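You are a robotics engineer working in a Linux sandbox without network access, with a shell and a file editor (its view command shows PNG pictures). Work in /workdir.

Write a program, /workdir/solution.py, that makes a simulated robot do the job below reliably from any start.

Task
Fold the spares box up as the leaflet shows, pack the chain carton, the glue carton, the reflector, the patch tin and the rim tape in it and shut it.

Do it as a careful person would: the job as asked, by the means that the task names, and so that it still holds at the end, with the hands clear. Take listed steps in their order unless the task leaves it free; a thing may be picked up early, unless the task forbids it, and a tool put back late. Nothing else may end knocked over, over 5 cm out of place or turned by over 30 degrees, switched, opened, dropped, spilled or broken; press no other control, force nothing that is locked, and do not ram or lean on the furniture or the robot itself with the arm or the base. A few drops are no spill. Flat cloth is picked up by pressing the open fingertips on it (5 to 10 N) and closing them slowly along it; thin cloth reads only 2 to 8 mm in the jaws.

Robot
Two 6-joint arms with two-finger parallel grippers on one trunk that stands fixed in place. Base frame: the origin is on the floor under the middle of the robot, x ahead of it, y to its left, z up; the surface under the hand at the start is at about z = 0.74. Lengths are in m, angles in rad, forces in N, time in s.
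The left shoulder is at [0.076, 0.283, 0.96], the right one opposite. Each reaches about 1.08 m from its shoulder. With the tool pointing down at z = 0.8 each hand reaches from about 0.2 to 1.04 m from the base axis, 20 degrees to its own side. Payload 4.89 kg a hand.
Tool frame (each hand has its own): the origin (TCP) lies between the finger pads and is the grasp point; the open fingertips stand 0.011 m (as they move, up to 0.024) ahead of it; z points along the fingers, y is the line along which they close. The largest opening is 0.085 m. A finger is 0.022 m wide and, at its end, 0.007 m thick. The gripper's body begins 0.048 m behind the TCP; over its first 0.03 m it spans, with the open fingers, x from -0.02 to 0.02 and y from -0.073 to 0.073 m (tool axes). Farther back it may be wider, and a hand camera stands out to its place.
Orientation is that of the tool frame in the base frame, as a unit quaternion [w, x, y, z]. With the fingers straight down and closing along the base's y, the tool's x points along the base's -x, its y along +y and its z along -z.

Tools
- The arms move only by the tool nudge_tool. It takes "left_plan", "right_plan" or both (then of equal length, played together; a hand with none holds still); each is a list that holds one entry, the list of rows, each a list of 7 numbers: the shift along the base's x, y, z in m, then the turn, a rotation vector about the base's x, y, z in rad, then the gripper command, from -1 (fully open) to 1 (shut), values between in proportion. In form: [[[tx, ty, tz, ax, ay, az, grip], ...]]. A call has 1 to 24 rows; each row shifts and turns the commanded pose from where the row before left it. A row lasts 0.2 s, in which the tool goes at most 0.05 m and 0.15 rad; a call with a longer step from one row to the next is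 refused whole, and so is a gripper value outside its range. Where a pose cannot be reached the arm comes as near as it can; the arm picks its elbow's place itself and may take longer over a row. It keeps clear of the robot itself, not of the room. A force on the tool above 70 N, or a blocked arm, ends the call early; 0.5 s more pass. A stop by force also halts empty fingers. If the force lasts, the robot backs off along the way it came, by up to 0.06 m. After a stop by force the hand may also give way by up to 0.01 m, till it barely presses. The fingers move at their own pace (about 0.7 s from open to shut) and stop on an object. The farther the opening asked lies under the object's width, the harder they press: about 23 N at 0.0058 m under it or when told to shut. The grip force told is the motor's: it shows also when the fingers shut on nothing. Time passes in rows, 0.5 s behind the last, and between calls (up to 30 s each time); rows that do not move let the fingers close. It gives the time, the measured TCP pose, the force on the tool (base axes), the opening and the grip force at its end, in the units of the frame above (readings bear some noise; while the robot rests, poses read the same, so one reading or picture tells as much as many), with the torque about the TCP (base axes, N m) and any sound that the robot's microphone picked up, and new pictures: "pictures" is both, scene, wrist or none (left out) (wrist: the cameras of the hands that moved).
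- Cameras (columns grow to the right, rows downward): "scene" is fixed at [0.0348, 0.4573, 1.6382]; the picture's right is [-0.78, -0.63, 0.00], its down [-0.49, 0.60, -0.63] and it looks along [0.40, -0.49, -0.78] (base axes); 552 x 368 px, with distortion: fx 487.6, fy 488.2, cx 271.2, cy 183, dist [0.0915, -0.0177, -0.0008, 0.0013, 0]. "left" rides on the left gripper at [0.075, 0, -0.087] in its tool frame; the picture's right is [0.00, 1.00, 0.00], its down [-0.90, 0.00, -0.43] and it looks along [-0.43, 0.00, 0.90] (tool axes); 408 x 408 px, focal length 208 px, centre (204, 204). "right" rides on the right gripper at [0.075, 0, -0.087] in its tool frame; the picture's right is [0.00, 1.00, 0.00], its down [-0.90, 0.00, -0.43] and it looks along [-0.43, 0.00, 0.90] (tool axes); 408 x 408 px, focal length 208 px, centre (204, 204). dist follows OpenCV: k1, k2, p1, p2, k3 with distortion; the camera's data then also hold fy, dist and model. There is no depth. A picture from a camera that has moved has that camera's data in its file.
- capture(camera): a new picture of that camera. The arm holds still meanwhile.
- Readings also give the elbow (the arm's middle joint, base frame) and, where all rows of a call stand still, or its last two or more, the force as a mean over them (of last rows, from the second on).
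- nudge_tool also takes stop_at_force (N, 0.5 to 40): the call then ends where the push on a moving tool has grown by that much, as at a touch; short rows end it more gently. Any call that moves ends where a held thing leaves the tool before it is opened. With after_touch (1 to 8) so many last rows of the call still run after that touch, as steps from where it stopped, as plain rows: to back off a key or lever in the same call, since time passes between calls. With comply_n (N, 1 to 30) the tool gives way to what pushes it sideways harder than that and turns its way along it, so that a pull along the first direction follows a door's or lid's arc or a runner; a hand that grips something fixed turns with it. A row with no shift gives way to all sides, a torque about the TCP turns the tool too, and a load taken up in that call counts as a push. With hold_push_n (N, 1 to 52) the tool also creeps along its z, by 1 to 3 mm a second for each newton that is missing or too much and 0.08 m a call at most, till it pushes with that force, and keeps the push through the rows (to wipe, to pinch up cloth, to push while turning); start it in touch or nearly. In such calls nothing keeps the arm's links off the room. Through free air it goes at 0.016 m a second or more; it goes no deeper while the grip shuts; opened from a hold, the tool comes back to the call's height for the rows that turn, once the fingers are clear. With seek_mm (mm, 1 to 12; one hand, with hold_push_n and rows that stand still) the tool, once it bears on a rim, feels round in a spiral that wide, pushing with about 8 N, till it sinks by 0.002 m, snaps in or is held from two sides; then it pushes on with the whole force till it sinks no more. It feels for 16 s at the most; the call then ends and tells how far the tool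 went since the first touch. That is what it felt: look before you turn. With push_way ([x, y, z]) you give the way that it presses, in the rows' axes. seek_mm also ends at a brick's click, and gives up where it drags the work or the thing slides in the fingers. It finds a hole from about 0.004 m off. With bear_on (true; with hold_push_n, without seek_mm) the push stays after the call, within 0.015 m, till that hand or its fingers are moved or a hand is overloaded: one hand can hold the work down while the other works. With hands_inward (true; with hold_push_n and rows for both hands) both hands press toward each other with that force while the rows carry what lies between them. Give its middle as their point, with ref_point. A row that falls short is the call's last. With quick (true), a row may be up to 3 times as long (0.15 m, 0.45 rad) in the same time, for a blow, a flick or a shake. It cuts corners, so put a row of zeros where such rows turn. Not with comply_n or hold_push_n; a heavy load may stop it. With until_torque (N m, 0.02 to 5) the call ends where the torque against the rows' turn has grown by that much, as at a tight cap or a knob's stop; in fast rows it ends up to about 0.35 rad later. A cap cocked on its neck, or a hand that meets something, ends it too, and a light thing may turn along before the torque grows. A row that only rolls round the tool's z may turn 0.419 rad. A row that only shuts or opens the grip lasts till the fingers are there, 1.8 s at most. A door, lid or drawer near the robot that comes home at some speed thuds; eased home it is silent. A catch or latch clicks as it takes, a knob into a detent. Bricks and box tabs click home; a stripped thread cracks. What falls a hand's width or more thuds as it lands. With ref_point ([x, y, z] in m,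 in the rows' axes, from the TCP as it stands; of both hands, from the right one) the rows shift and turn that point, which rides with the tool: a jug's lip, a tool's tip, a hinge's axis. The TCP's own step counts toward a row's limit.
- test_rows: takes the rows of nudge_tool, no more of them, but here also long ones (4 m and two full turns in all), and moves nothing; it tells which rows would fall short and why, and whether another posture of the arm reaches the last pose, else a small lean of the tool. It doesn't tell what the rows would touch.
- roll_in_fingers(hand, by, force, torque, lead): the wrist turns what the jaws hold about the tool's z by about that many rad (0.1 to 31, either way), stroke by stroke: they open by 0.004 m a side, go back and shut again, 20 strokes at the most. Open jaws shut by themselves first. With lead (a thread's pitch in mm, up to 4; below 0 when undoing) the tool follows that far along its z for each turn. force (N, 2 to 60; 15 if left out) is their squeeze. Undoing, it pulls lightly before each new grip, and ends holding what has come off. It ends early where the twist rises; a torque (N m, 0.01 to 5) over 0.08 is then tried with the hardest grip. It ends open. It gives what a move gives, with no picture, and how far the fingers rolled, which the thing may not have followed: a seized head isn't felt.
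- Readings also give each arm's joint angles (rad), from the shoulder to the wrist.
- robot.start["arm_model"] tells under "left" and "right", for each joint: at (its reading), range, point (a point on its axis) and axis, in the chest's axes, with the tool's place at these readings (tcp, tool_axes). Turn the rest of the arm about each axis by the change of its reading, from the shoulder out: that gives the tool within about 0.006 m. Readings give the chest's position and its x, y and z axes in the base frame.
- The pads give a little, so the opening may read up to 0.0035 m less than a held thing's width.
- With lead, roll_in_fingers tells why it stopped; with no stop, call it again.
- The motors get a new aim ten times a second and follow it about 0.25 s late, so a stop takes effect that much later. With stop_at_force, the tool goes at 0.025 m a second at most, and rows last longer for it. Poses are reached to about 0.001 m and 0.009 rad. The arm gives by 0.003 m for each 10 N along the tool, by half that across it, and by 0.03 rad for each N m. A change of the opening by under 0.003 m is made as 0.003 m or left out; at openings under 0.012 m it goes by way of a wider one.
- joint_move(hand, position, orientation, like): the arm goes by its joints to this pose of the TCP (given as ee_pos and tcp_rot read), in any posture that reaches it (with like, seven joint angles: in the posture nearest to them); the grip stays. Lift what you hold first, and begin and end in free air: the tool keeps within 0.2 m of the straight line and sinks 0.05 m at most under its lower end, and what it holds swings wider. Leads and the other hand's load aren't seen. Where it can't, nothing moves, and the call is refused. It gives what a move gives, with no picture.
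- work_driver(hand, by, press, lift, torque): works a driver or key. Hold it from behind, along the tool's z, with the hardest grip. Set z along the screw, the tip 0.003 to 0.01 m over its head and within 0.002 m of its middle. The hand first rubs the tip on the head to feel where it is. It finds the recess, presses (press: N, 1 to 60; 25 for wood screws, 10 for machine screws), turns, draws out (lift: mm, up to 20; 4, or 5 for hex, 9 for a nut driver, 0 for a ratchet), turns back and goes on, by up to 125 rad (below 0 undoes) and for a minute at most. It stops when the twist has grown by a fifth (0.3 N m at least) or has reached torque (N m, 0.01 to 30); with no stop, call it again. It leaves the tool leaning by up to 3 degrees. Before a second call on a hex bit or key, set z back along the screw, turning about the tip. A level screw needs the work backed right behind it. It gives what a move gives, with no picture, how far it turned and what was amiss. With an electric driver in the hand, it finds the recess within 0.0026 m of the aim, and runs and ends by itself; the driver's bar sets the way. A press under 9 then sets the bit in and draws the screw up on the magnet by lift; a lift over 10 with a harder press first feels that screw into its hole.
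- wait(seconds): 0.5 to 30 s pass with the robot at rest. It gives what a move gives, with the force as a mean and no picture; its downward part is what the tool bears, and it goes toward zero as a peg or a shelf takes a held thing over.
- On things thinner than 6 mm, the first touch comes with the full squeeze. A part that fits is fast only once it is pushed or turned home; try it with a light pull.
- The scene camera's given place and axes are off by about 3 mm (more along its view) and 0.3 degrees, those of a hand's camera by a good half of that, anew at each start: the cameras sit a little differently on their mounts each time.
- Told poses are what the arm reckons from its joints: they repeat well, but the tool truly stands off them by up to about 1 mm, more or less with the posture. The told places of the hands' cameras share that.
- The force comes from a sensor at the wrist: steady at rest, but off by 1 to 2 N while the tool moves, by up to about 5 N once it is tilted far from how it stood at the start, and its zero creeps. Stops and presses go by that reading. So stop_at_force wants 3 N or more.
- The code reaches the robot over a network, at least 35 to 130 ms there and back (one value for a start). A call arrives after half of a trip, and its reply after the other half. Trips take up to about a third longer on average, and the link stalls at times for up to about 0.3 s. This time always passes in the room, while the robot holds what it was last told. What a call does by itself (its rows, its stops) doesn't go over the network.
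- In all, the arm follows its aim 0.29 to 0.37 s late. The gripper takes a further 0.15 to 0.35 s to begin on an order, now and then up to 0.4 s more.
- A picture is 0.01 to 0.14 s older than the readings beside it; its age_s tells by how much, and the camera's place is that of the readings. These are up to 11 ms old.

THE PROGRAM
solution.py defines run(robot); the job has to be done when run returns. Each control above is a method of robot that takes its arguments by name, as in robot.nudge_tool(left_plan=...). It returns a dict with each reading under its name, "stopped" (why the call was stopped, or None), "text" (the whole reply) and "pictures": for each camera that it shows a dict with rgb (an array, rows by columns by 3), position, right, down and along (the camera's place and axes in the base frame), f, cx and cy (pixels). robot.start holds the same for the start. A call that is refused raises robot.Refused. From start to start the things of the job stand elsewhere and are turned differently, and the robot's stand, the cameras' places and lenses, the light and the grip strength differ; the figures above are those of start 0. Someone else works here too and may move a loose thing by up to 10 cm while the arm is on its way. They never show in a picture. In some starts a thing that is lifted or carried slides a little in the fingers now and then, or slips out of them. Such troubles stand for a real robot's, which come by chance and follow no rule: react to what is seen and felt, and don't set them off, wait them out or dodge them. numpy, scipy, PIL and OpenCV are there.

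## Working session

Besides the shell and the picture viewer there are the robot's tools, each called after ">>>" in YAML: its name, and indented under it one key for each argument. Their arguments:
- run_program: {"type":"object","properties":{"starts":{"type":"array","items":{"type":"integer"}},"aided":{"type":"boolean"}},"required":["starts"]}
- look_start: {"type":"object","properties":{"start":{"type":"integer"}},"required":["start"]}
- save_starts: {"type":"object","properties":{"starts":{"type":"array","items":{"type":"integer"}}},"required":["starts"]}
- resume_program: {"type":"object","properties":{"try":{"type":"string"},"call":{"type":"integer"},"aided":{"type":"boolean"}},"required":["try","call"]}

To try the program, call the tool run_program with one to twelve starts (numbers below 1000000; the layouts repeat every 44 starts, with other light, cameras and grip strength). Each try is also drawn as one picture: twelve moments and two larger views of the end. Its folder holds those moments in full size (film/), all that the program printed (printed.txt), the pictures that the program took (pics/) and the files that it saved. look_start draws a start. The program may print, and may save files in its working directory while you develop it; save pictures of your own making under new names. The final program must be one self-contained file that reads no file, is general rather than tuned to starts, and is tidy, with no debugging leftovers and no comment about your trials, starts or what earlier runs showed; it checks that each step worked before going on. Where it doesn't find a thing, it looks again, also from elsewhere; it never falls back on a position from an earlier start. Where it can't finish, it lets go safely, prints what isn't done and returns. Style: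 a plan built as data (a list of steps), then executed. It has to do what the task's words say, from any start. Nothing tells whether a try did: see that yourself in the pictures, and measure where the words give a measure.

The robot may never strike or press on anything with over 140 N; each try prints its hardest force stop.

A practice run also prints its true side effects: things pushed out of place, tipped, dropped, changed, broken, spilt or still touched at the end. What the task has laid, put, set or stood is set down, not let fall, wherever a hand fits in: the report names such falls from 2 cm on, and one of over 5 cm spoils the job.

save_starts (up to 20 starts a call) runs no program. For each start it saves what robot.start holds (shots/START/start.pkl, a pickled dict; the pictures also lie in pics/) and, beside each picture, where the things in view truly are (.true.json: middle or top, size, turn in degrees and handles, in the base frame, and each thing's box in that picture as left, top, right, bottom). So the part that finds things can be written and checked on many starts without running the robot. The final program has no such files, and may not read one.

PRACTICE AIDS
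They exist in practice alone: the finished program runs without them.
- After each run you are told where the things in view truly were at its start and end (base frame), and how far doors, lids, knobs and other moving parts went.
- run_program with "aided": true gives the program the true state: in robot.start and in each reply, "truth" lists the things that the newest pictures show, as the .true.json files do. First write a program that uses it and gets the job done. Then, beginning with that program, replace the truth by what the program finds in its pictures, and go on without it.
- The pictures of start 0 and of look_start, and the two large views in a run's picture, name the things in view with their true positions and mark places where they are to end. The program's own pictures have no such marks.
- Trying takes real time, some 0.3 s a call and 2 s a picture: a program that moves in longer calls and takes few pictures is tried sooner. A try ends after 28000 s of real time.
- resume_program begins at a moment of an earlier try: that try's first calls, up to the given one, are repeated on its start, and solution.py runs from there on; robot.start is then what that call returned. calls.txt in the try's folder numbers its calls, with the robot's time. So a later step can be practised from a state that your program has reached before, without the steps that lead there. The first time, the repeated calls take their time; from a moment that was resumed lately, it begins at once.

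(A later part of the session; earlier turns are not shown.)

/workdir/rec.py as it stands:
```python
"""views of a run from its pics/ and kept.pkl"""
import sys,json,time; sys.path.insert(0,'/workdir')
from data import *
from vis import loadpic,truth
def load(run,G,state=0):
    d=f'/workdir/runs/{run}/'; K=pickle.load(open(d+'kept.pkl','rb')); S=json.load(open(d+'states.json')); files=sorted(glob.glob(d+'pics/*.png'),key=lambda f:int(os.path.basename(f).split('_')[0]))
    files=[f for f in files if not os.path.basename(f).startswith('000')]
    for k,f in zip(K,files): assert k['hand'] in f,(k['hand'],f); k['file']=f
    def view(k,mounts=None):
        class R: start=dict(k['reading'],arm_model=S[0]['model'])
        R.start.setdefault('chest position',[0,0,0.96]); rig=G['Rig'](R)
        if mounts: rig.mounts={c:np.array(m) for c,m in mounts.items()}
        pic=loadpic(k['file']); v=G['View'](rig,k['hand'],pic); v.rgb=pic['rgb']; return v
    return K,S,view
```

```bash
cd /workdir && cat src/d_fold.py
```

```text
# ---------------------------------------------------------------- folding

def edge_points(*corners):
    """Points along a chain of straight card edges, as spheres without size, in mm."""
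    return np.vstack([beads(a, b, 0, 12) for a, b in zip(corners, corners[1:])])


SIDES = np.vstack([edge_points([s * 45, -EAR, 53], [s * SIDE, -EAR, 53], [s * SIDE, EAR, 53],
                               [s * 45, EAR, 53]) for s in (-1, 1)])
TRAY = np.vstack([SIDES, edge_points([-SIDE, -85, 57], [SIDE, -85, 57])])


def check_pinch(hand, name):
    if not 1.5 < hand.opening() < 6:
        raise Missed(f'the {name} is not between the fingers')


class Step:
    """One step of the plan, with the ways in which it can be done.

    One hand works while the other, if the step has pins, holds the box down at one of them.
    """
    number, title, name, folds, pins, card = 0, '', '', {}, (), SIDES

    @property
    def headroom(self):
        """The height at which fingertips pass over the box at this step."""
        return 110 if self.number < 7 else 160

    def ways(self):
        return [()]

    def spots(self, *way):
        """The spots that the working hand must reach, in their order."""
        raise NotImplementedError

    def helper_spots(self, *way):
        """Spots for the other hand, and where the working hand is meanwhile."""
        return None

    def allows(self, hand, pin, *way):
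        """Whether this hand may work while the other holds there; the arms must not cross."""
        return (pin[1] > FRONT) if hand.name == 'left' else (pin[1] < BACK)

    def suits(self, rig, hand):
        return True

    def do(self, rig, hand, *way):
        raise NotImplementedError

    def guesses(self, rig):
        """The box's folds if this step has worked, and if it has only worked in part."""
        return [{**rig.folds, **{name: share * angle + (1 - share) * rig.folds.get(name, 0)
                                 for name, angle in self.folds.items()}}
                for share in (1, 0.6, 0.3, 0)]

    def worked(self, folds):
        return folds[self.name] > self.folds[self.name] - 18

    def check(self, rig, hand):
        """Look whether the box has its new shape, else note how far it has come."""
        seen = look(rig, hand, guesses=self.guesses(rig)).angles
        if not self.worked(seen):
            camera = hand.pose()[1][:, 0] @ rig.box.axes
            go_looking(rig, hand, 40 * Y, np.cross(camera, Z) * hand.arm.side)
            seen = look(rig, hand, stay=True, guesses=self.guesses(rig)).angles
        if not self.worked(seen):
            rig.folds.update({name: seen[name] for name in self.folds})
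            raise Missed(f'the {self.name} is not folded far enough')
        rig.folds.update(self.folds)


class Crease(namedtuple('Crease', 'name at out width camera')):
    """A panel, the point of its crease where a finger works, and the way it lies out."""

    def spot(self, out, z):
        """An upright finger whose inner side is so far out from the crease."""
        return Spot(np.r_[self.at, z] + self.out * (out + FINGER), -Z, self.camera)

    def at_edge(self, angle):
        """The finger's side against the panel's free edge."""
        c, s = cos_sin(angle)
        return self.spot(self.width * c + CARD / 2 * s, max(2, self.width * s - 13))

    def on_face(self, angle, out=-13):
        """The fingertip on the panel's outer face, so far out from its free edge."""
        c, s = cos_sin(angle)
        radius = self.width + out
        return self.spot(radius * c + CARD / 2 * s, radius * s + CARD / 2 * (1 - c))

    def outside(self, z):
        return self.spot(self.width + 6, z)

    def catch(self, hand, force, lift):
        """Press a fingertip on the flat panel's cut edge; return give, height and zero force."""
        hand.travel(self.outside(14))
        table = hand.touch(self.outside(-1.5))
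        if table is not None and table > 2:
            return None
        z = (0.2 if table is None else table + 0.1) + lift
        hand.move(self.outside(z))
        hand.rig.wait(0.5)
        zero, give = hand.force(), 0.0
        while give < 16:
            hand.move(self.spot(self.width - give, z), step=2)
            missing = force - (hand.force() - zero) @ self.out
            if missing < 1.2:
                return give, z, zero
            give += min(missing / 2.8, 3)
        return None

    def start(self, hand, top):
        """Lift the flat panel by the friction at its edge, so that it stays a little raised."""
        rig = hand.rig
        for force, lift in ((17, 0), (20, 0), (20, 0.7), (22, -0.3)):
            if rig.folds.get(self.name, 0) > 17:
                hand.travel(self.outside(2.5))
                return
            hand.other.bear(5 * self.out)
            caught = self.catch(hand, force, lift)
            if caught:
                give, z, zero = caught

                def arc(angle, extra=0):
                    c, s = cos_sin(angle)
                    return self.spot((self.width + extra) * c - give, z + (self.width + extra) * s)

                slow = np.degrees(np.arange(1, 21) / self.width)
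                hand.move(*map(arc, slow))
                rig.wait(0.5)
                engaged = np.linalg.norm(hand.force() - zero) > 3.5
                hand.move(*map(arc, span(slow[-1], top, 2)))
                if engaged:
                    hand.move(arc(top, 8), arc(top - 15, 12), self.outside(2.5), step=10)
                    return
            guesses = [{**rig.folds, self.name: angle} for angle in (0, 25)]
            rig.folds[self.name] = look(rig, hand, guesses=guesses).angles[self.name]
        raise Missed(f'the {self.name} does not come off the table')


class FoldUp(Step):
    """Fold a panel so far over that it springs back to upright."""

    def __init__(self, number, name, points, out, width, top, seconds, rest=90):
        self.number, self.title, self.name = number, f'fold the {name} up', name
        self.points, self.out, self.width = points, out, width
        self.top, self.seconds, self.folds = top, seconds, {name: rest}
        if name.endswith('side'):
            self.folds.update({name.replace('side', f'{end} ear'): -35 for end in ('back', 'front')})
        self.pins = list(product((0, -30, 30), (-45, -20, 0, 20, 45)))
        if points[0][1] > BACK:
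            self.pins = list(product((0, -25, 25), (180, 205, 230, 250)))
            self.card = np.vstack([SIDES, edge_points(
                [-WING, 170, 47], [-WING, 318, 47], [WING, 318, 47], [WING, 170, 47])])

    def ways(self):
        return [(Crease(self.name, at, self.out, self.width, sign * self.out),)
                for at in self.points for sign in (1, -1)]

    def spots(self, crease):
        return [crease.outside(0), crease.at_edge(60), crease.on_face(120),
                crease.on_face(self.top), crease.on_face(70, 25)]

    def allows(self, hand, pin, crease):
        """The push on the edge must not turn the box about the pin."""
        return abs(np.cross(np.r_[np.subtract(pin, crease.at), 0], self.out)[2]) <= 65

    def do(self, rig, hand, crease):
        crease.start(hand, 43)
        hand.move(*map(crease.at_edge, span(14, 90, 7)), step=5)
        hand.move(*map(crease.on_face, span(95, self.top, 4.5)))
        rig.wait(self.seconds)
        hand.move(*map(crease.on_face, span(self.top, 72, 8)), crease.on_face(70, 0),
                  crease.on_face(70, 25))


class FoldEar(Step):
    """Swing an ear in with a leaning finger, low down so that its side wall stays up."""
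    number, pins = 3, list(product((0, -30, 30), (-45, -20, 0, 20, 45, -180, 200, 260)))

    def __init__(self, side, end):
        self.name = f'{side} {end} ear'
        self.title, self.folds = f'fold the {self.name} in', {self.name: 91, f'{side} side': 87}
        self.corner = np.array([1 if side == 'near' else -1, 1 if end == 'back' else -1, 1])

    def ways(self):
        return [(1,), (-1,)]

    def spot(self, angle, camera, z=9.5):
        normal, along = self.corner * heading(angle), self.corner * heading(angle + 90)
        tip = self.corner * [SIDE, EAR, z] + 46 * along + (FINGER + 2) * normal
        facing = self.corner * heading(np.clip(angle, 10, 160))
        return Spot(tip, -Z - np.interp(angle, [-30, 10], [0, 0.2]) * normal, camera * facing)

    def spots(self, camera):
        return [self.spot(angle, camera) for angle in (-65, -20, 10, 40, 70, 100, 135, 165, 78)]

    def do(self, rig, hand, camera):
        hand.other.bear()
        hand.travel(self.spot(-65, camera))
        hand.move(*(self.spot(angle, camera) for angle in span(-55, 165, 6)), step=8)
        rig.wait(1.5)
        hand.move(*(self.spot(angle, camera) for angle in span(165, 80, 7)),
                  self.spot(78, camera, 30), self.spot(78, camera, 70), step=10)


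class CurlFront(Step):
    """Raise the front wall, with the wall top and the inner wall curled over it."""
    number, title, name = 4, 'fold the front wall up', 'front wall'
    folds = {'front wall': 42, 'wall top': 6, 'inner wall': 46}
    pins = list(product((0, -30, 30), (0, 20, 45)))
    card = np.vstack([SIDES, edge_points([-SIDE, -40, 55], [SIDE, -40, 55])])

    def ways(self):
        return [(Crease('inner wall', (x, KNEE), -Y, 55, sign * Y),)
                for x in (0, 20, -20) for sign in (-1, 1)]

    @staticmethod
    def on_inner_wall(crease, wall, bend):
        """The fingertip on the inner wall, with the front wall and the roll at these angles."""
        out, z, _ = (WALL * heading(wall) + WALL_TOP * heading(wall + bend / 2)
                     + 33 * heading(wall + bend) + CARD / 2 * heading(wall + bend - 90))
        return crease.spot(out + KNEE - FRONT, z + CARD / 2)

    def spots(self, crease):
        return [crease.outside(0), self.on_inner_wall(crease, 75, 107),
                self.on_inner_wall(crease, 22, 40)]

    def do(self, rig, hand, crease):
        crease.start(hand, 36)
        hand.move(*(crease.spot(out, z) for out, z in (
            (55, 2), (53, 6), (49, 14), (43, 22), (34, 30), (22, 36), (12, 39), (2, 41))), step=3)
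        hand.move(*(self.on_inner_wall(crease, wall, 88 + wall / 4) for wall in span(6, 75, 3)),
                  step=4)
        rig.wait(1)
        hand.move(*(self.on_inner_wall(crease, *angles)
                    for angles in ((60, 85), (45, 65), (30, 50), (22, 40))), step=8)


class LockFront(Step):
    """Pinch the inner wall down over the ears, and press on the wall top till its tabs click."""
    number, title = 5, 'fold the wall top over and the inner wall down'
    folds = {'near side': 89, 'far side': 89, 'front wall': 91, 'wall top': 86, 'inner wall': 94}
    pins, card = CurlFront.pins, CurlFront.card

    def ways(self):
        return list(product((1, -1), (Y, -Y)))

    @staticmethod
    def jaws(side, y, z, lean, gap):
        """Jaws across the wall near one of its ends, the outer finger's tip at y and z."""
        c, s = cos_sin(lean)
        return Spot(np.array([60 * side, y + gap / 2 * c, z + gap / 2 * s]), s * Y - c * Z,
                    side * X, gap)

    def on_wall(self, side, angle, lean, gap):
        c, s = cos_sin(angle)
        return self.jaws(side, FRONT - 45 * c - CARD / 2 * s, 45 * s + CARD / 2 * (1 - c), lean, gap)

    @staticmethod
    def on_top(side, camera, z):
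        return Spot(np.array([-70 * side, -85, z]), 0.47 * side * X - Z, camera)

    def spots(self, side, _):
        start = self.jaws(side, -190, 56, 50, 85)
        return [raised(start, 140), start, self.jaws(side, -152, 24, 50, 85),
                self.on_wall(side, 88, 60, 85), self.on_wall(side, 88, 0, 44)]

    def helper_spots(self, side, camera):
        return ([self.on_top(side, camera, z) for z in (45, 90)],
                [self.jaws(side, -93.5, 22, 0, 25)])

    def pinch_low(self, hand, side):
        """Push the inner wall's foot home where its tabs have caught on the floor."""
        hand.move(self.jaws(side, -94, 27, 0, 36), step=4)
        hand.move(self.jaws(side, -94, 8, 0, 36), step=4)
        for gap in (28, 22, 16, 12):
            hand.move(self.jaws(side, -93.5, 8, 0, gap), step=2)
        hand.move(self.jaws(side, -90.9, 8, 0, 5))
        hand.rig.wait(0.5)

    def do(self, rig, hand, side, camera):
        hand.travel(self.jaws(side, -190, 56, 50, 85), height=140)
        hand.move(self.jaws(side, -152, 24, 50, 85), step=20)
        hand.move(*(self.on_wall(side, angle, 50 + (angle - 35) / 5.3, 85)
                    for angle in span(35, 88, 6)), step=8)
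        for gap in (66, 46):
            hand.move(self.on_wall(side, 88, 60, gap), step=4)
        hand.move(*(self.on_wall(side, 88, lean, 44) for lean in span(50, 0, 10)))
        for gap, z in ((33, 36), (23, 27), (13, 22)):
            hand.move(self.jaws(side, -93.5, z, 0, gap), step=4)
        hand.move(self.jaws(side, -90.9, 21, 0, 5))
        rig.wait(0.5)
        if hand.opening() > 12:
            self.pinch_low(hand, side)
        if not 6 < hand.opening() < 13:
            raise Missed('the inner wall is not folded down')
        hand.other.travel(self.on_top(side, camera, 72), height=90)
        for depth, gap in ((46, 13), (44, 20), (43, 25)):
            hand.other.move(self.on_top(side, camera, depth), step=2)
            hand.grip(gap)
            if rig.clicks >= 2:
                break
            hand.grip(5)
        hand.grip(25)
        hand.other.rise()
        hand.rise()

    def check(self, rig, hand):
        rig.folds.update(self.folds)
        if rig.clicks < 2:
            raise Missed('the tabs did not click into their slots')
        rig.locked = set(rig.folds)


class RaiseBack(Step):
    """Raise the lid's end, take it by the flap and swing the back wall upright with it.

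    The lid's weight pulls the wall down again until the box is shut.
    """
    number, title, name = 7, 'fold the back wall up', 'back wall'
    folds = {'back wall': 11, 'lid': 9, 'flap': 9}
    pins = list(product((0, -30, 30), (-20, 0, 20)))
    card = np.vstack([TRAY, edge_points([-SIDE, 80, 110], [SIDE, 80, 110], [SIDE, 70, 170],
                                        [-SIDE, 70, 170], [-SIDE, 50, 260], [SIDE, 50, 260])])

    def ways(self):
        return [(Crease('lid', (0, BACK + WALL), Y, LID + 44.8, sign * Y), camera)
                for sign in (1, -1) for camera in (X, -X)]

    @staticmethod
    def jaws(y, z, camera, gap):
        """Jaws that lean over the lid's end, the lower finger's tip at y and z."""
        c, s = cos_sin(42)
        return Spot(np.array([0, y - gap / 2 * s, z + gap / 2 * c]), -c * Y - s * Z, camera, gap)

    @staticmethod
    def on_flap(wall, camera, gap=0):
        lid = wall + 10
        flap = lid + np.interp(wall, [0, 90], [32, 0])
        y, z, _ = WALL * heading(wall) + (LID - wall / 60) * heading(lid) + 22 * heading(flap)
        c, s = cos_sin(flap)
        return Spot(np.array([0, BACK + y, CARD / 2 + z]), -c * Y - s * Z, camera, gap)

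    def spots(self, crease, camera):
        return [crease.outside(0), crease.at_edge(42), self.jaws(380, 12, camera, 60),
                *(self.on_flap(wall, camera) for wall in (0, 30, 60, 90)),
                self.jaws(380, 40, camera, 60)]

    def do(self, rig, hand, crease, camera):
        rig.headroom = self.headroom
        crease.start(hand, 42)
        hand.travel(self.jaws(380, 12, camera, 60))
        hand.move(self.jaws(338, 12, camera, 60), self.on_flap(0, camera, 60), step=8)
        hand.grip(0)
        check_pinch(hand, 'flap')
        hand.move(*(self.on_flap(wall, camera) for wall in span(2, 90, 3)), step=15)
        rig.wait(2)
        check_pinch(hand, 'flap')
        hand.move(*(self.on_flap(wall, camera) for wall in span(90, 6, 3)), step=15)
        hand.grip(60)
        hand.move(self.jaws(390, 45, camera, 60), step=15)


class LiftLid(Step):
    """Swing the lid up by a wing and back, so that it stays high enough to get under it."""
    number, title, name = 8.5, 'lift the lid', 'lid'
    folds = {'back wall': 14, 'lid': 7}

    def ways(self):
        return list(product((WING, -WING), (1, -1)))

    @staticmethod
    def on_wing(x, camera, angle, gap=0, height=22):
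        y, z, _ = WALL * heading(0.85 * angle) + 90 * heading(angle) + height * heading(angle + 90)
        c, s = cos_sin(angle - 42)
        return Spot(np.array([x, BACK + y, CARD / 2 + z]), s * Y - c * Z, camera * (c * Y + s * Z), gap)

    def spots(self, *way):
        return [self.on_wing(*way, 0, 30, 70), *(self.on_wing(*way, angle) for angle in (0, 45, 88)),
                self.on_wing(*way, 22, 30, 70)]

    def do(self, rig, hand, *way):
        look(rig, hand)
        hand.travel(self.on_wing(*way, 0, 30, 70))
        hand.move(self.on_wing(*way, 0, 30), step=10)
        hand.grip(0)
        check_pinch(hand, 'wing')
        hand.move(*(self.on_wing(*way, angle) for angle in span(3, 88, 4)), step=12)
        rig.wait(2)
        check_pinch(hand, 'wing')
        hand.move(*(self.on_wing(*way, angle) for angle in span(88, 22, 4)), step=12)
        hand.grip(30)
        hand.move(self.on_wing(*way, 22, 30, 70), step=15)

    def worked(self, folds):
        return folds['back wall'] + folds['lid'] > 10


class ShutLid(Step):
    """Swing the lid over with one hand while the other steers the flap in behind the front."""
    number, title, name = 9, 'shut the lid', 'lid'
    folds = {'back wall': 88, 'lid': 94}

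    def ways(self):
        return [(x, (-1.2 * x, skew, side)) for skew in (0, 30, -30) for x in (-45, 45)
                for side in (1, -1)]

    @staticmethod
    def on_lid(x, wall, lid):
        """A leaning finger on the lid's outer face, at these angles of the two creases."""
        y, z, _ = (WALL * heading(wall) + 150 * heading(wall + lid)
                   + CARD / 2 * heading(wall + lid - 90))
        c, s = cos_sin(np.interp(wall + lid, [20, 60, 90, 180], [55, 45, 35, 15]))
        return Spot(np.array([x, BACK + y + FINGER * c, CARD / 2 + z - FINGER * s]),
                    -s * Y - c * Z, -Y)

    def behind(self, x, y):
        return self.on_lid(x, 17, 0)._replace(tip=np.array([x, y, 12.0]))

    @staticmethod
    def at_flap(y, x, skew, side):
        """A leaning finger that has pushed the flap's edge to y, from straight or askew."""
        z = np.interp(y, [-105, -82], [77, 67])
        return Spot(np.array([x, y - FINGER * abs(cos_sin(skew)[1]), z]),
                    1.4 * heading(90 + skew) - Z, side * heading(skew))

    def spots(self, x, *_):
        return [self.behind(x, 350)] + [
            self.on_lid(x, *angles) for angles in ((17, 0), (55, 5), (90, 8), (90, 50), (90, 90))]

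    def helper_spots(self, x, guide):
        return ([self.at_flap(y, *guide) for y in (-150, -73)],
                [self.on_lid(x, 90, lid) for lid in (72, 80)])

    def do(self, rig, hand, x, guide):
        hand.other.travel(self.at_flap(-150, *guide))
        look(rig, hand, guesses=[rig.folds, *self.guesses(rig)] if rig.misses[self] else None)
        hand.travel(self.behind(x, 350))
        rig.headroom = 240
        hand.move(self.behind(x, 310), self.on_lid(x, 17, 0), step=8)
        hand.move(*(self.on_lid(x, 0.92 * angle, 0.08 * angle) for angle in span(20, 97, 4)),
                  *(self.on_lid(x, 90, lid) for lid in span(10, 30, 4)), step=12)
        if hand.move(*(self.on_lid(x, 90, lid) for lid in span(33, 72, 4)), step=5, guard=10):
            raise Missed('the wings do not go in')
        hand.other.move(self.at_flap(-110, *guide))
        hand.other.move(*(self.at_flap(y, *guide) for y in (-105, -92)), step=4)
        for y in (-76, -73, -70):
            hand.other.move(self.at_flap(y, *guide), step=4)
            if not hand.move(self.on_lid(x, 90, 78), step=3, guard=14):
                break
            hand.move(self.on_lid(x, 90, 71), step=3)
        else:
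            raise Missed('the flap does not go in')
        hand.other.move(self.at_flap(-150, *guide))
        hand.move(self.on_lid(x, 90, 86), self.on_lid(x, 90, 91), step=3, guard=10)
        rig.wait(5)
        hand.move(self.on_lid(x, 90, 86), step=2)
        hand.other.park()

    def guesses(self, rig):
        return [{**rig.folds, 'back wall': wall, 'lid': lid}
                for wall, lid in ((88, 94), (88, 82), (88, 73), (82, 60), (65, 50), (50, 45), (14, 7))]

    def worked(self, folds):
        return folds['back wall'] + folds['lid'] > 174
```

```bash
cd /workdir && cat src/e_pack.py src/f_plan.py
```

```text
# ---------------------------------------------------------------- packing

class Spare(namedtuple('Spare', 'name length width height place camera mixes')):
    """A thing to pack, with its place in the box and the side for the camera there.

    Each mix weighs the red, green and blue of a pixel against those of the wood, and gives the
    level from which on the pixel counts as part of the thing.
    """

    @property
    def is_round(self):
        return self.length == self.width

    def solid(self, z):
        if self.is_round:
            return {self.name: disc(self.width, self.height, z)}
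        return {self.name: block(self.length, self.width, self.height, z)}

    def shape(self, z):
        """The part of the thing that has its colour, when it rests at that height."""
        top = z + self.height
        if self.name == 'reflector':
            return {'face': block(self.length - 6, self.width - 6, 0.1, top)}
        if self.name == 'rim tape':
            return {str(a): prism([radius * heading(angle) + top * Z for radius, angle in (
                (25, a), (25, a + 20), (16, a + 20), (16, a))], -0.1 * Z) for a in range(0, 360, 20)}
        return self.solid(z)

    def sought(self, rig, z):
        grid = np.array(list(product(span(-75, 75, 10), span(-140, 140, 10), [6])))
        wood = np.vstack([rig.room.board.to_base(grid), rig.box.to_base(grid + 140 * Y)])
        mixes = np.float32(self.mixes)

        def tint(view):
            logs = view.logs - np.nanmedian(sample(view.logs, view.project(wood)), 0)
            return np.clip((logs @ mixes[:, :3].T - mixes[:, 3]).max(-1), 0, mixes[:, 4].max())

        return Sought(self.name, self.shape(z), tint, 2, 0.6)


PALE = (-1, 1, 0, 0.05, 0.16)
SPARES = [
    Spare('chain carton', 90, 46, 22, (40, -26), Y, [PALE]),
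    Spare('glue carton', 86, 26, 20, (-43, 10), X,
          [PALE, (0, 1, -1, 0.08, 0.16), (0, 0.5, 0, 0.08, 0.16)]),
    Spare('reflector', 64, 36, 18, (-42, -41), Y, [(0, 0, 0.25, 0, 0.16)]),
    Spare('patch tin', 52, 52, 19, (38, 52), Y, [(1, -2, 1, 0.35, 0.16), (0, 0, 0.4, 0.12, 0.16)]),
    Spare('rim tape', 50, 50, 17, (-38, 54), Y,
          [(0.8, 0, 0, -0.1, 0.4), (0.9, -0.3, -0.3, -0.08, 0.4)]),
]


def ground_at(rig, frame):
    """The height of what lies under a place: the board, the box's floor or the table."""
    if (np.abs(rig.room.board.to_local(frame.origin)[:2]) < [88, 153]).all():
        return 9
    return CARD if (np.abs(rig.box.to_local(frame.origin)[:2]) < [SIDE, BACK]).all() else 0


def others(rig, spare):
    """The other spares whose places are known, as solids with their frames."""
    return [(other.solid(ground_at(rig, rig.spares[other.name])), rig.spares[other.name])
            for other in SPARES if other is not spare and other.name in rig.spares]


def sight(rig, view, spare, near, reach):
    """Note where a spare lies if the view shows it within so many mm of a place."""
    view = deepcopy(view)
    for solid, frame in others(rig, spare):
        view.hide(solid, frame)
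    turns = [0] if spare.is_round else span(-90, 90, 6)
    for shifts in (span(-reach, reach, 4), span(-8, 8, 4)):
        near = locate([view], spare.sought(rig, ground_at(rig, near)), near, turns, shifts, shifts)
        if not near:
            return False
    rig.spares[spare.name] = near
    return True


def find_spares(rig, hand, spares, near):
    """Find spares round a place, from several sides if need be."""
    for facing, reach in ((None, 160), (Y, 160), (-Y, 320), (X, 320)):
        go_looking(rig, hand, rig.box.to_local(near.origin), facing)
        view, = snapshots(rig, hand.name)
        spares = [spare for spare in spares if not sight(rig, view, spare, near, reach)]
        if not spares:
            return
    raise Failed(f'the {spares[0].name} is nowhere to be seen')


class Pack(Step):
    """Take a spare from where it lies and set it down at its place in the box."""
    CARRY = 80

    def __init__(self, number, spare):
        self.number, self.title, self.spare = number, f'pack the {spare.name}', spare

    def ways(self):
        return [(self.spare.camera,), (-self.spare.camera,)]

    def spots(self, camera):
        return [upright(*self.spare.place, z, camera, self.spare.width) for z in (CARD + 4, 160)]

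    def suits(self, rig, hand):
        return self.grasp(rig, hand) is not None

    def grasp(self, rig, hand):
        """The roomiest grasp of the spare, in its own frame, or None."""
        spare, frame = self.spare, rig.spares[self.spare.name]
        spots = [upright(0, 0, ground_at(rig, frame) + 4, heading(angle), spare.width + slack)
                 for slack in (18, 10) for angle in range(0, 360, 30 if spare.is_round else 180)]
        spheres, room = hand.fits(spots, frame, board=False)
        room = np.minimum(room, hand.fits([raised(spot, 100) for spot in spots], frame)[1])
        rims = [place.to_base(edge_points(*ring, ring[0])[:, :3])
                for solid, place in others(rig, spare) for _, ring in solid.values()]
        rims = np.vstack([*rims, rig.box.to_base(TRAY[:, :3])])
        fingers = clearance(spheres, np.c_[rims, np.zeros(len(rims))]) + 4
        merit = np.minimum(room, 30) + 4 * np.minimum(fingers, 10) + [spot.gap for spot in spots]
        usable = np.minimum(room, fingers) > 0
        return spots[np.where(usable, merit, -np.inf).argmax()] if usable.any() else None

    def on_spare(self, rig, grasp):
        """A grasp in the box's frame, so high that the fingertips end there once shut."""
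        frame = rig.spares[self.spare.name]
        growth = 1000 * (tip_length(self.spare.width) - tip_length(grasp.gap))
        return grasp._replace(tip=rig.box.to_local(frame.to_base(grasp.tip + growth * Z)),
                              camera=frame.axes @ grasp.camera @ rig.box.axes)

    def check_held(self, hand):
        if not -7 < hand.opening() - self.spare.width < 8:
            raise Missed(f'the {self.spare.name} is not between the fingers')

    def pick(self, rig, hand):
        """Take the spare, after a last look from just above; return where it was taken."""
        spare, grasp = self.spare, self.grasp(rig, hand)
        hover = raised(self.on_spare(rig, grasp), 100)
        hand.travel(hover)
        seen = sight(rig, *snapshots(rig, hand.name), spare, rig.spares[spare.name], 12)
        if not seen and not rig.misses[self]:
            raise Missed(f'the {spare.name} is not where it was')
        spot = self.on_spare(rig, grasp)
        if spot.camera @ hover.camera < 0.9:
            raise Missed(f'the {spare.name} has been turned')
        hand.move(raised(spot, 65))
        if hand.move(spot, step=5, guard=7):
            if hand.tip()[2] > spot.tip[2] + 8 and rig.misses[self] < 2:
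                raise Missed(f'the fingers do not get round the {spare.name}')
            hand.move(raised(spot, hand.tip()[2] + 3))
        hand.grip(spare.width - 12)
        self.check_held(hand)
        hand.carrying = spare.name
        return spot._replace(gap=hand.gap, tip=hand.tip())

    def lower(self, hand, spot):
        """Feel down with the spare until it rests; tell whether it has got as low as a spot."""
        z = spot.tip[2]
        hand.move(raised(spot, self.CARRY))
        height = (hand.touch(raised(spot, z + 25), guard=6, step=5)
                  or hand.touch(raised(spot, z - 6), step=2))
        self.check_held(hand)
        return height is None or height < z + 11

    def carry(self, rig, hand, camera):
        """Bring the spare to its place; put it back if something is in its way there."""
        origin = self.pick(rig, hand)
        place = self.spots(camera)[0]._replace(gap=hand.gap)
        hand.travel(raised(place, self.CARRY), height=self.CARRY)
        self.check_held(hand)
        seen = fit(snapshots(rig, hand.name), card_tint, panels, rig.box, rig.folds)
        if seen.share < 0.7 or seen.frame.distance(rig.box) > 13:
            look(rig, hand)
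            hand.travel(raised(place, self.CARRY), height=self.CARRY)
        if not self.lower(hand, place):
            hand.travel(raised(origin, self.CARRY), height=self.CARRY)
            self.lower(hand, origin)
            raise Missed(f'the {self.spare.name} does not go down to the floor')

    def do(self, rig, hand, camera):
        try:
            self.carry(rig, hand, camera)
        except Missed:
            near = rig.box.shifted(*hand.tip()[:2])
            hand.let_go()
            find_spares(rig, hand, [self.spare], near)
            look(rig, hand)
            raise
        hand.carrying = None
        hand.grip(self.spare.width + 7)
        hand.rise(110)

    def check(self, rig, hand):
        """The spare was felt to rest on the floor; it must have stayed behind there."""
        if abs(hand.opening() - hand.gap) > 2.5:
            raise Missed(f'the {self.spare.name} has not been let go')
        turned = 90 * (self.spare.camera @ Y)
        rig.spares[self.spare.name] = rig.box.shifted(*self.spare.place, turned)
# ---------------------------------------------------------------- who does what, and where

Setup = namedtuple('Setup', 'spare hand way pin')


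@lru_cache
def pin_spots(step):
    """The leaning fingers that can hold the box for a step without touching its card."""
    spots = [Spot(np.array([x, y, 9.0]), -0.8 * heading(lean) - Z, -heading(lean))
             for (x, y), lean in product(step.pins, range(0, 360, 30))]
    box = Frame(0, 0, 0)
    card = np.c_[box.to_base(step.card[:, :3]), step.card[:, 3]]
    free = clearance(grippers(*poses_for(spots, box), 0), card) > 4
    return [spot for spot, is_free in zip(spots, free) if is_free]


def setups(rig, step, box, pins=None):
    """The ways to do a step with the box in that place, each with its mm to spare."""
    for hand in (rig.right, rig.left):
        candidates = pin_spots(step) if step.pins and pins is None else (pins or {}).get(hand.other)
        holder = None
        for way in step.ways() if step.suits(rig, hand) else ():
            spots = step.spots(*way)
            spots += [raised(spots[end], step.headroom) for end in (0, -1)]
            arm, spare = hand.fits(spots, box)
            spare, helping = spare.min(), step.helper_spots(*way)
            if spare < 0 or not hand.arm.rolls_freely(*poses_for(spots[:-2], box)):
                continue
            if helping:
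                helper, room = hand.other.fits(helping[0], box)
                meanwhile = hand.fits(helping[1], box)[0]
                spare = min(spare, room.min(), clearance(helper, meanwhile).min() - Hand.APART)
            if spare > rig.margin and not step.pins:
                yield Setup(spare, hand, way, None)
            elif spare > rig.margin and candidates:
                holder = holder or [hand.other.fits([raised(pin, z) for pin in candidates], box)
                                    for z in (9, step.headroom)]
                (down, room), (up, room_up) = holder
                usable = [i for i, pin in enumerate(candidates)
                          if min(room[i], room_up[i]) > 0 and step.allows(hand, pin.tip[:2], *way)]
                if not usable:
                    continue
                room = np.minimum(room[usable], clearance(down[usable], arm) - Hand.APART)
                if helping:
                    room = np.minimum(room, clearance(up[usable], meanwhile) - Hand.APART)
                if room.max() > rig.margin:
                    yield Setup(min(spare, room.max()), hand, way, candidates[usable[room.argmax()]])


def best_setup(rig, step):
    """The roomiest way to do a step now; a hand that already holds the box stays if it can."""
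    held = {hand: [hand.pin] for hand in rig.hands if hand.pin is not None and step.pins and any(
        np.allclose(np.r_[hand.pin.tip, hand.pin.along], np.r_[pin.tip, pin.along])
        for pin in pin_spots(step))}
    options = [setup for setup in setups(rig, step, rig.box, held) if setup.spare > 4]
    return max(options or setups(rig, step, rig.box), key=lambda setup: min(setup.spare, 25),
               default=None)


def hold(rig, hand, pin):
    """Pin the box to the table; the other hand looks on in case the box has moved."""
    rig.park()
    for _ in range(3):
        hand.travel(raised(pin, rig.headroom))
        if has_moved(rig, hand.other):
            return False
        hand.move(raised(pin, 75))
        height = hand.touch(raised(pin, 0), guard=5, step=3)
        if height is not None and height < 16:
            rig.wait(0.5)
            hand.pin, hand.unloaded = pin, hand.force()
            hand.bear()
            hand.bear()
            if pin.tip[1] > BACK + WALL:
                rig.folds.update({'back wall': 0, 'lid': 0})
            return not has_moved(rig, hand.other, stay=True)
    raise Failed('the box cannot be held down')


def side_grips(rig):
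    """Grips on the top of a side wall that stands."""
    return [upright(sign * (SIDE + 1.5), 0, 32, camera, 30)
            for name, sign in (('near side', 1), ('far side', -1)) for camera in (Y, -Y)
            if rig.folds.get(name, 0) > 80]


def choose_place(rig, steps):
    """A place near by where as many as may be of the next steps can be done, and a grip."""
    moves = sorted(product(span(-90, 75, 15), span(-175, 200, 25), span(-40, 40, 8)),
                   key=lambda move: np.hypot(move[0], 0.6 * move[1]) + 1.5 * abs(move[2]))
    outline = footprint(rig.folds)
    order, best = list(steps), (0, None)

    def room_at(box):
        return rig.room.clearance(np.c_[box.to_base(outline), np.zeros(len(outline))])

    def support(box):
        """By how many mm the floor and the lid's middle lie well within the table's edge."""
        points = [[SIDE, FRONT, 0], [SIDE, BACK, 0], [50, 230, 0], [10, 360, 0]]
        return rig.room.table.to_local(box.to_base(points))[:, 0].min() - 10

    def possible(step, box):
        return any(setup.spare > 4 for setup in setups(rig, step, box))

    for move in moves:
        box = rig.box.shifted(*move)
        if support(box) < min(0, support(rig.box)) or room_at(box) < 6 or min(
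                room_at(rig.box.toward(box, t)) for t in (0.3, 0.6)) < min(4, room_at(rig.box)):
            continue
        lacking = next((step for step in order if not possible(step, box)), None)
        if lacking:
            order.sort(key=lambda step: step is not lacking)
            if steps.index(lacking) <= best[0]:
                continue
        count = next((i for i, step in enumerate(steps) if lacking and not possible(step, box)),
                     len(steps))
        grips = [(min(hand.fits([grip, raised(grip, 110)], place)[1].min()
                      for place in (rig.box, box)), hand, grip)
                 for hand in rig.hands for grip in side_grips(rig)]
        spare, hand, grip = max(grips, key=lambda option: option[0], default=(0, None, None))
        if count > best[0] and spare > 0:
            best = count, (box, hand, grip)
            if not lacking:
                break
    if not best[1]:
        raise Failed('there is no room for the hands at the box')
    return best[1]


def slide(rig, box, hand, grip):
    """Take the box by a side wall and slide it to a new place."""
    rig.park()
    if has_moved(rig, hand):
        return
    hand.travel(raised(grip, 70))
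    if not hand.move(grip, step=5, guard=6) and 1.5 < hand.grip(0) < 6:
        poses = [poses_for([grip._replace(gap=0)], rig.box.toward(box, t))
                 for t in np.linspace(0, 1, 12)]
        hand.follow(*map(np.concatenate, zip(*poses)), step=8)
        rig.box = box
    hand.grip(30)
    look(rig, hand)


def make_way(rig, step):
    """Choose a place for the left hand to park in which it keeps no hand from a step."""
    for x, y in ((0.33, 0.42), (0.45, 0.45), (0.3, 0.6)):
        if ((rig.left.set_home(x, y) > 40 or y < 0.45)
                and any(step.suits(rig, hand) for hand in rig.hands)):
            return
    raise Failed(f'no hand gets near enough to {step.title}')


def prepare(rig, todo):
    """Get the box and the holding hand ready for the next step; return it and its setup."""
    make_way(rig, todo[0])
    for _ in range(8):
        for step in todo:
            setup = step.number == todo[0].number and best_setup(rig, step)
            if setup:
                break
        else:
            stage = [step for step in todo if (step.number < 7) == (todo[0].number < 7)]
            slide(rig, *choose_place(rig, stage))
            continue
        holder = setup.hand.other
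        if setup.pin is None:
            (rig if holder.pin else holder).park()
            return step, setup
        if setup.pin is holder.pin or hold(rig, holder, setup.pin):
            return step, setup
    raise Failed('the box does not stay where it is needed')


# ---------------------------------------------------------------- the job

PLAN = [
    FoldUp(2, 'near side', [(SIDE, y) for y in (0, 35, -35)], X, 53.5, top=163, seconds=8),
    FoldUp(2, 'far side', [(-SIDE, y) for y in (0, 35, -35)], -X, 53.5, top=163, seconds=8),
    FoldEar('far', 'back'),
    FoldEar('far', 'front'),
    FoldEar('near', 'back'),
    FoldEar('near', 'front'),
    CurlFront(),
    LockFront(),
    RaiseBack(),
    *(Pack(7.1 + index / 10, spare) for index, spare in enumerate(SPARES)),
    FoldUp(8, 'far wing', [(-WING, y) for y in (250, 215, 280)], -X, 46, top=160, seconds=4),
    FoldUp(8, 'near wing', [(WING, y) for y in (250, 215, 280)], X, 46, top=160, seconds=4),
    FoldUp(8, 'flap', [(x, BACK + WALL + LID) for x in (0, -35, 35)], Y, 44.8, top=125, seconds=4,
           rest=70),
    LiftLid(),
    ShutLid(),
]


def carry_out(rig, todo):
    """Do the steps and strike each off once it is checked; try a missed one again."""
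    while todo:
        step = todo[0]
        try:
            step, setup = prepare(rig, todo)
            step.do(rig, setup.hand, *setup.way)
            step.check(rig, setup.hand)
            todo.remove(step)
            rig.margin = 0
        except Missed as miss:
            rig.misses[step] += 1
            if rig.misses[step] > 4:
                raise
            print(f'Trying again, as {miss}.')
            rig.let_go()


def run(robot):
    rig, todo = Rig(robot), list(PLAN)
    try:
        survey(rig)
        find_spares(rig, rig.left, sorted(SPARES, key=lambda spare: -spare.width), rig.room.board)
        carry_out(rig, todo)
        print('The box is folded, packed and shut.')
    except Failed as failure:
        rig.let_go()
        print(f'Stopped, as {failure}. Not done:', '; '.join(step.title for step in todo))
```

```bash
cd /workdir && cat tmp/x8.py; cat tmp/off.py; cat src/z_dev.py; ls runs | tail -40; ls tmp
```

```text
from off import *
G=program(); tiles=[]
for run,c,n in (('054_start70',372,4),('054_start70',377,4),('054_start70',388,4),('049_start83',386,4),('049_start53',376,3),('049_start83',368,3),('049_start70',310,0)):
    rig,k,st=rig_at(G,run,c); K,S,view=load(run,G); v=view(k,st['mounts']); sp=G['SPARES'][n]; t=k['T'][sp.name]; f=G['Frame'](*t['centre'][:2],np.radians(t['yaw']))
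    so=sp.sought(rig,9); u,w=v.project(f.to_base([0,0,26])).astype(int); im=draw(G,v,v.rgb,so.shape,f,im=v.rgb.copy()); ti=np.nan_to_num(so.tint(v)); ti=np.uint8(255*ti/max(m[4] for m in sp.mixes))[...,None].repeat(3,2)
    crop=lambda a:cv2.resize(np.pad(a,((70,70),(70,70),(0,0)))[w+10:w+130,u+10:u+130],None,fx=2,fy=2); tiles.append(np.vstack([crop(im),crop(ti)]))
sheet(tiles,7)
"""offline rig at a kept picture of a run"""
import sys; sys.path.insert(0,'/workdir')
from rec import *
from scipy.spatial.transform import Rotation
def rig_at(G,run,call):
    K,S,view=load(run,G); k=[k for k in K if k['call']<=call][-1]; st=[s for s in S if s['call']<=call][-1]
    class R:
        start=dict(k['reading'],arm_model=S[0]['model']); Refused=KeyError
    rig=G['Rig'](R); G['restore'](rig,st); rig.box=G['Frame'](*k['est']); rig.folds=dict(k['folds'])
    for h in rig.hands: h.gap=min(85,round(h.opening()))
    return rig,k,st
def kinematic(G,rig,report):
    def follow(s,tcps,tools,step=40,guard=None):
        report(s,np.array(tcps),np.array(tools)); x,y,z,w=Rotation.from_matrix(tools[-1]).as_quat(); rig.reading=dict(rig.reading); rig.reading[s.name+'_ee_pos']=tcps[-1]; rig.reading[s.name+'_tcp_rot']=[w,x,y,z]; s.aim=s.pose()
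    G['Hand'].follow=follow


# ================================================================ dev overlay
import json, pickle, traceback, time as _time
_LOG = open('log.txt', 'w'); _KEPT = []; _STATES = []; _ERR = []; _calls = [0]; _step = ['survey']; _seen = {}; _T = {}; _RIG = []
np.set_printoptions(precision=1, suppress=True, linewidth=200)
def log(*a): _LOG.write(' '.join(str(x) for x in a) + '\n'); _LOG.flush()
_print = print
def print(*a): _print(*a); log('PRINT', *a)
PIV = {'left side': (-101.4, 0), 'right side': (101.4, 0), 'back wall': (0, 91.5), 'front wall': (0, -91.5)}
def frame_from(T):
    b = T['spares box']; c = np.array(b['centre'][:2]); yaw = np.radians(b['yaw']); pv = dict(PIV)
    if all(abs(T.get(n, {'now': 9})['now']) < 3 for n in ('back wall', 'lid')): pv.update({'lid': (0, 144.7), 'lid flap': (0, 317.9), 'left lid wing': (-96.8, 231.4), 'right lid wing': (96.8, 231.4)})
    a = np.array([(0, 0)] + [pv[n] for n in pv if n in T]) / 1000; w = np.array([c] + [T[n]['pivot'][:2] for n in pv if n in T])
    z = (((w - w.mean(0)) @ [1, 1j]) * np.conj((a - a.mean(0)) @ [1, 1j])).sum() + 0.003 * np.exp(1j * yaw); y = np.angle(z) % (2 * np.pi)
    return Frame(*(w.mean(0) - turn(y * Z)[:2, :2] @ a.mean(0)), y)
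def short(n): return ''.join(w[0] for w in n.replace('left', 'far').replace('right', 'near').replace('lid wing', 'wing').replace('lid flap', 'flap').replace('far wing', 'far W').replace('near wing', 'near W').split())
def angles(T):
    out = []
    for n, t in T.items():
        if 'now' in t and abs(t['now'] - _seen.get(short(n), 0)) > 2.5: out.append(f"{short(n)}={t['now']:.0f}"); _seen[short(n)] = t['now']
    return ' '.join(out)
_call = Rig.call
def _logged(self, control, **a):
    r = _call(self, control, **a); _calls[0] += 1
    if control == 'capture':
        T = {t['name'].replace('spares box ', ''): t for t in r.get('truth', []) or []}
        _T.clear(); _T.update(T)
        _KEPT.append(dict(step=_step[0], call=_calls[0], hand=a['camera'], T=T, folds=dict(self.folds), locked=set(self.locked), est=self.box.place.tolist(), reading={k: v for k, v in self.reading.items() if k not in ('pictures', 'truth', 'arm_model')}))
    for l in r['text'].splitlines():
        if l.startswith('heard') or 'out of reach' in l: log('   !', _calls[0], l[:120])
    if r['stopped'] and ('stop_at_force' not in a or 'left the tool' in r['stopped']): log('   ! stop', _calls[0], r['stopped'][:110])
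    return r
Rig.call = _logged
def _err(f, b, period=360): return np.r_[b.to_local(f.origin)[:2], (np.degrees(f.place[2] - b.place[2]) + period / 2) % period - period / 2]
_look = look
def look(rig, hand, stay=False, guesses=None):
    c = _calls[0]; n = len(_KEPT); r = _look(rig, hand, stay, guesses); T = next((k['T'] for k in _KEPT[n:][::-1] if 'spares box' in k['T']), None)
    e = _err(r.frame, frame_from(T)) if T else np.zeros(3); _ERR.append([*e, r.share]); a = angles(T) if T else ''
    odd = np.abs(e[:2]).max() > 2.5 or r.share < 0.75 or len(_KEPT) > n + 1
    if guesses:
        names = [s for s in PLAN if s.title == _step[0]][0].folds
        log('  seen', ' '.join(f'{short(k)}={r.angles[k]:.0f}' for k in names if k in r.angles and r.angles[k] > 0), '| true', a)
    elif a: log('  true', a)
    if odd: log('  ?look', hand.name[0], _calls[0], e, f'{r.share:.2f}/{r.count} pics {len(_KEPT) - n}')
    return r
_fit = fit; _last = [None]
def fit(*a, **k): _last[0] = _fit(*a, **k); return _last[0]
_locate = locate
def locate(views, sought, *grid):
    r = _locate(views, sought, *grid); f = _last[0]
    if not r or sought.name in ('blank', 'table', 'leaflet', 'board'): log('  locate', _calls[0], sought.name, 'ok' if r else 'NO', f'{f.share:.2f}/{f.count}', (f.frame.place * [1000, 1000, 180 / np.pi]).round())
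    return r
_sight = sight
def sight(rig, view, spare, near, reach):
    r = _sight(rig, view, spare, near, reach); t = _T.get(spare.name)
    if r and t:
        e = _err(rig.spares[spare.name], Frame(*t['centre'][:2], np.radians(t['yaw'])), 1e-3 if spare.is_round else 180)
        if reach < 50 or np.abs(e).max() > 4: log('  sight', _calls[0], spare.name, e, f'{_last[0].share:.2f}')
    return r
_lower = Pack.lower
def lower(self, hand, spot):
    r = _lower(self, hand, spot); log('  set', round(hand.opening(), 1), round(hand.tip()[2], 1)); return r
Pack.lower = lower
_slide = slide
def slide(rig, box, hand, grip):
    log('  slide', hand.name[0], rig.box.to_local(box.origin).round(0)[:2], round(np.degrees(box.place[2] - rig.box.place[2]))); _slide(rig, box, hand, grip)
_catch = Crease.catch
def catch(self, hand, force, lift):
    r = _catch(self, hand, force, lift)
    if not r or force != 17: log('  catch', _calls[0], force, lift, r and np.round(r[:2], 1))
    return r
Crease.catch = catch
def brief(setup):
    p = setup.pin
    return f'{setup.hand.name[0]} sp{setup.spare:.0f}' + (f' pin{p.tip[:2].astype(int)}/{np.degrees(np.arctan2(-p.along[1], -p.along[0])):.0f}' if p else '')
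def snap(rig, todo, tag):
    fr = lambda f: f and f.place.tolist()
    _STATES.append(dict(tag=tag, call=_calls[0], todo=[s.title for s in todo], box=fr(rig.box), table=fr(rig.room.table), leaflet=fr(rig.room.leaflet), board=fr(rig.room.board),
        folds={k: float(v) for k, v in rig.folds.items()}, locked=list(rig.locked), headroom=rig.headroom, model=_MODEL[0], spares={k: fr(v) for k, v in rig.spares.items()}, mounts={k: v.tolist() for k, v in rig.mounts.items()},
        hands=[dict(home=h.home[0][:2].tolist(), gap=h.gap, pin=h.pin and [np.asarray(v).tolist() for v in h.pin], unloaded=None if h.unloaded is None else h.unloaded.tolist()) for h in rig.hands]))
def restore(rig, S):
    _calls[0] = S['call']; rig.box, rig.room.table, rig.room.leaflet, rig.room.board = (S[k] and Frame(*S[k]) for k in ('box', 'table', 'leaflet', 'board'))
    rig.folds, rig.headroom, rig.locked = dict(S['folds']), S['headroom'], set(S['locked']); rig.spares = {k: Frame(*v) for k, v in S['spares'].items()}; rig.mounts = {k: np.array(v) for k, v in S['mounts'].items()}
    for h, d in zip(rig.hands, S['hands']):
        h.set_home(*d.get('home', h.home[0][:2])); h.gap = d['gap']; h.unloaded = d['unloaded'] and np.array(d['unloaded']); h.pin = d['pin'] and Spot(*map(np.array, d['pin'][:3]), d['pin'][3])
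_prepare = prepare
def prepare(rig, todo):
    _step[0] = todo[0].title; c0 = _calls[0]; snap(rig, todo, 'pre ' + todo[0].title)
    if todo[0].number > globals().get('LAST', 99): raise Failed('LAST')
    step, setup = _prepare(rig, todo); _step[0] = step.title; snap(rig, todo, 'do ' + step.title)
    log('>', step.title.replace('fold the ', ''), brief(setup), 'calls', c0, _calls[0]); return step, setup
_MODEL = [None]; _run = run; _Rig = Rig.__init__
def _init(self, robot): _Rig(self, robot); _RIG.append(self)
Rig.__init__ = _init
def run(robot):
    global PLAN
    if 'STATE' in globals(): robot.start.setdefault('arm_model', STATE['model'])
    _MODEL[0] = json.loads(json.dumps(robot.start['arm_model'], default=lambda a: np.asarray(a).tolist()))
    try:
        if 'STATE' in globals():
            rig = Rig(robot); restore(rig, STATE); todo = [s for s in PLAN if s.title in STATE['todo']]
            try: carry_out(rig, resume(rig, todo) if 'resume' in globals() else todo); print('The box is done.')
            except Failed as e: rig.let_go(); print('Stopped', e)
        else: _run(robot)
    except Exception: log(traceback.format_exc()[-700:])
    rig = _RIG[0]; snap(rig, [], 'end'); E = np.array(_ERR or [[0] * 4])
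    log('END t', round(rig.reading['time']), 'calls', _calls[0], 'look mean', E[:, :3].mean(0), 'sd', E[:, :3].std(0), ' '.join(f'{k}={v:.0f}' for k, v in _seen.items()))
    pickle.dump(_KEPT, open('kept.pkl', 'wb')); json.dump(_STATES, open('states.json', 'w'))
037_start31
038_start31
039_start31
040_start31
041_start31
042_start31
043_start31
044_start31
045_start31
046_start0
046_start10
046_start19
047_start31
048_start46
048_start53
048_start54
048_start60
048_start66
048_start67
048_start69
048_start70
048_start74
048_start77
048_start82
048_start83
049_start53
049_start60
049_start63
049_start70
049_start74
049_start77
049_start79
049_start81
049_start82
049_start83
050_start0
051_start74
052_start74
053_start79
054_start70
a.png
an.py
c1.py
c2.py
d10.py
e1.py
e2.py
extra.py
kv.png
last0.py
log.txt
m.png
m2.png
o1.png
o1.py
o2.py
off.py
probe.py
probe2.py
pv.py
res.py
rooms.pkl
stitch.npy
t0.png
t1.png
t10.png
t11.png
t12.png
t13.png
t14.png
t15.png
t16.png
t17.png
t18.png
t19.png
t2.png
t20.png
t21.png
t22.png
t23.png
t24.png
t25.png
t26.png
t27.png
t28.png
t29.png
t3.png
t30.png
t31.png
t32.png
t33.png
t34.png
t35.png
t36.png
t37.png
t38.png
t39.png
t4.png
t40.png
t41.png
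t42.png
t43.png
t5.png
t6.png
t7.png
t8.png
t9.png
tab.py
tables.pkl
v1.py
v10.py
v2.py
v3.py
v4.py
v5.py
v6.py
v7.py
v8.py
v9.py
w1.py
w10.py
w11.py
w2.py
w3.py
w4.py
w5.py
w6.py
w7.py
w8.py
w9.py
watch.py
why.py
why2.py
x0.py
x1.py
x2.py
x3.py
x4.py
x5.py
x6.py
x7.py
x8.py
```

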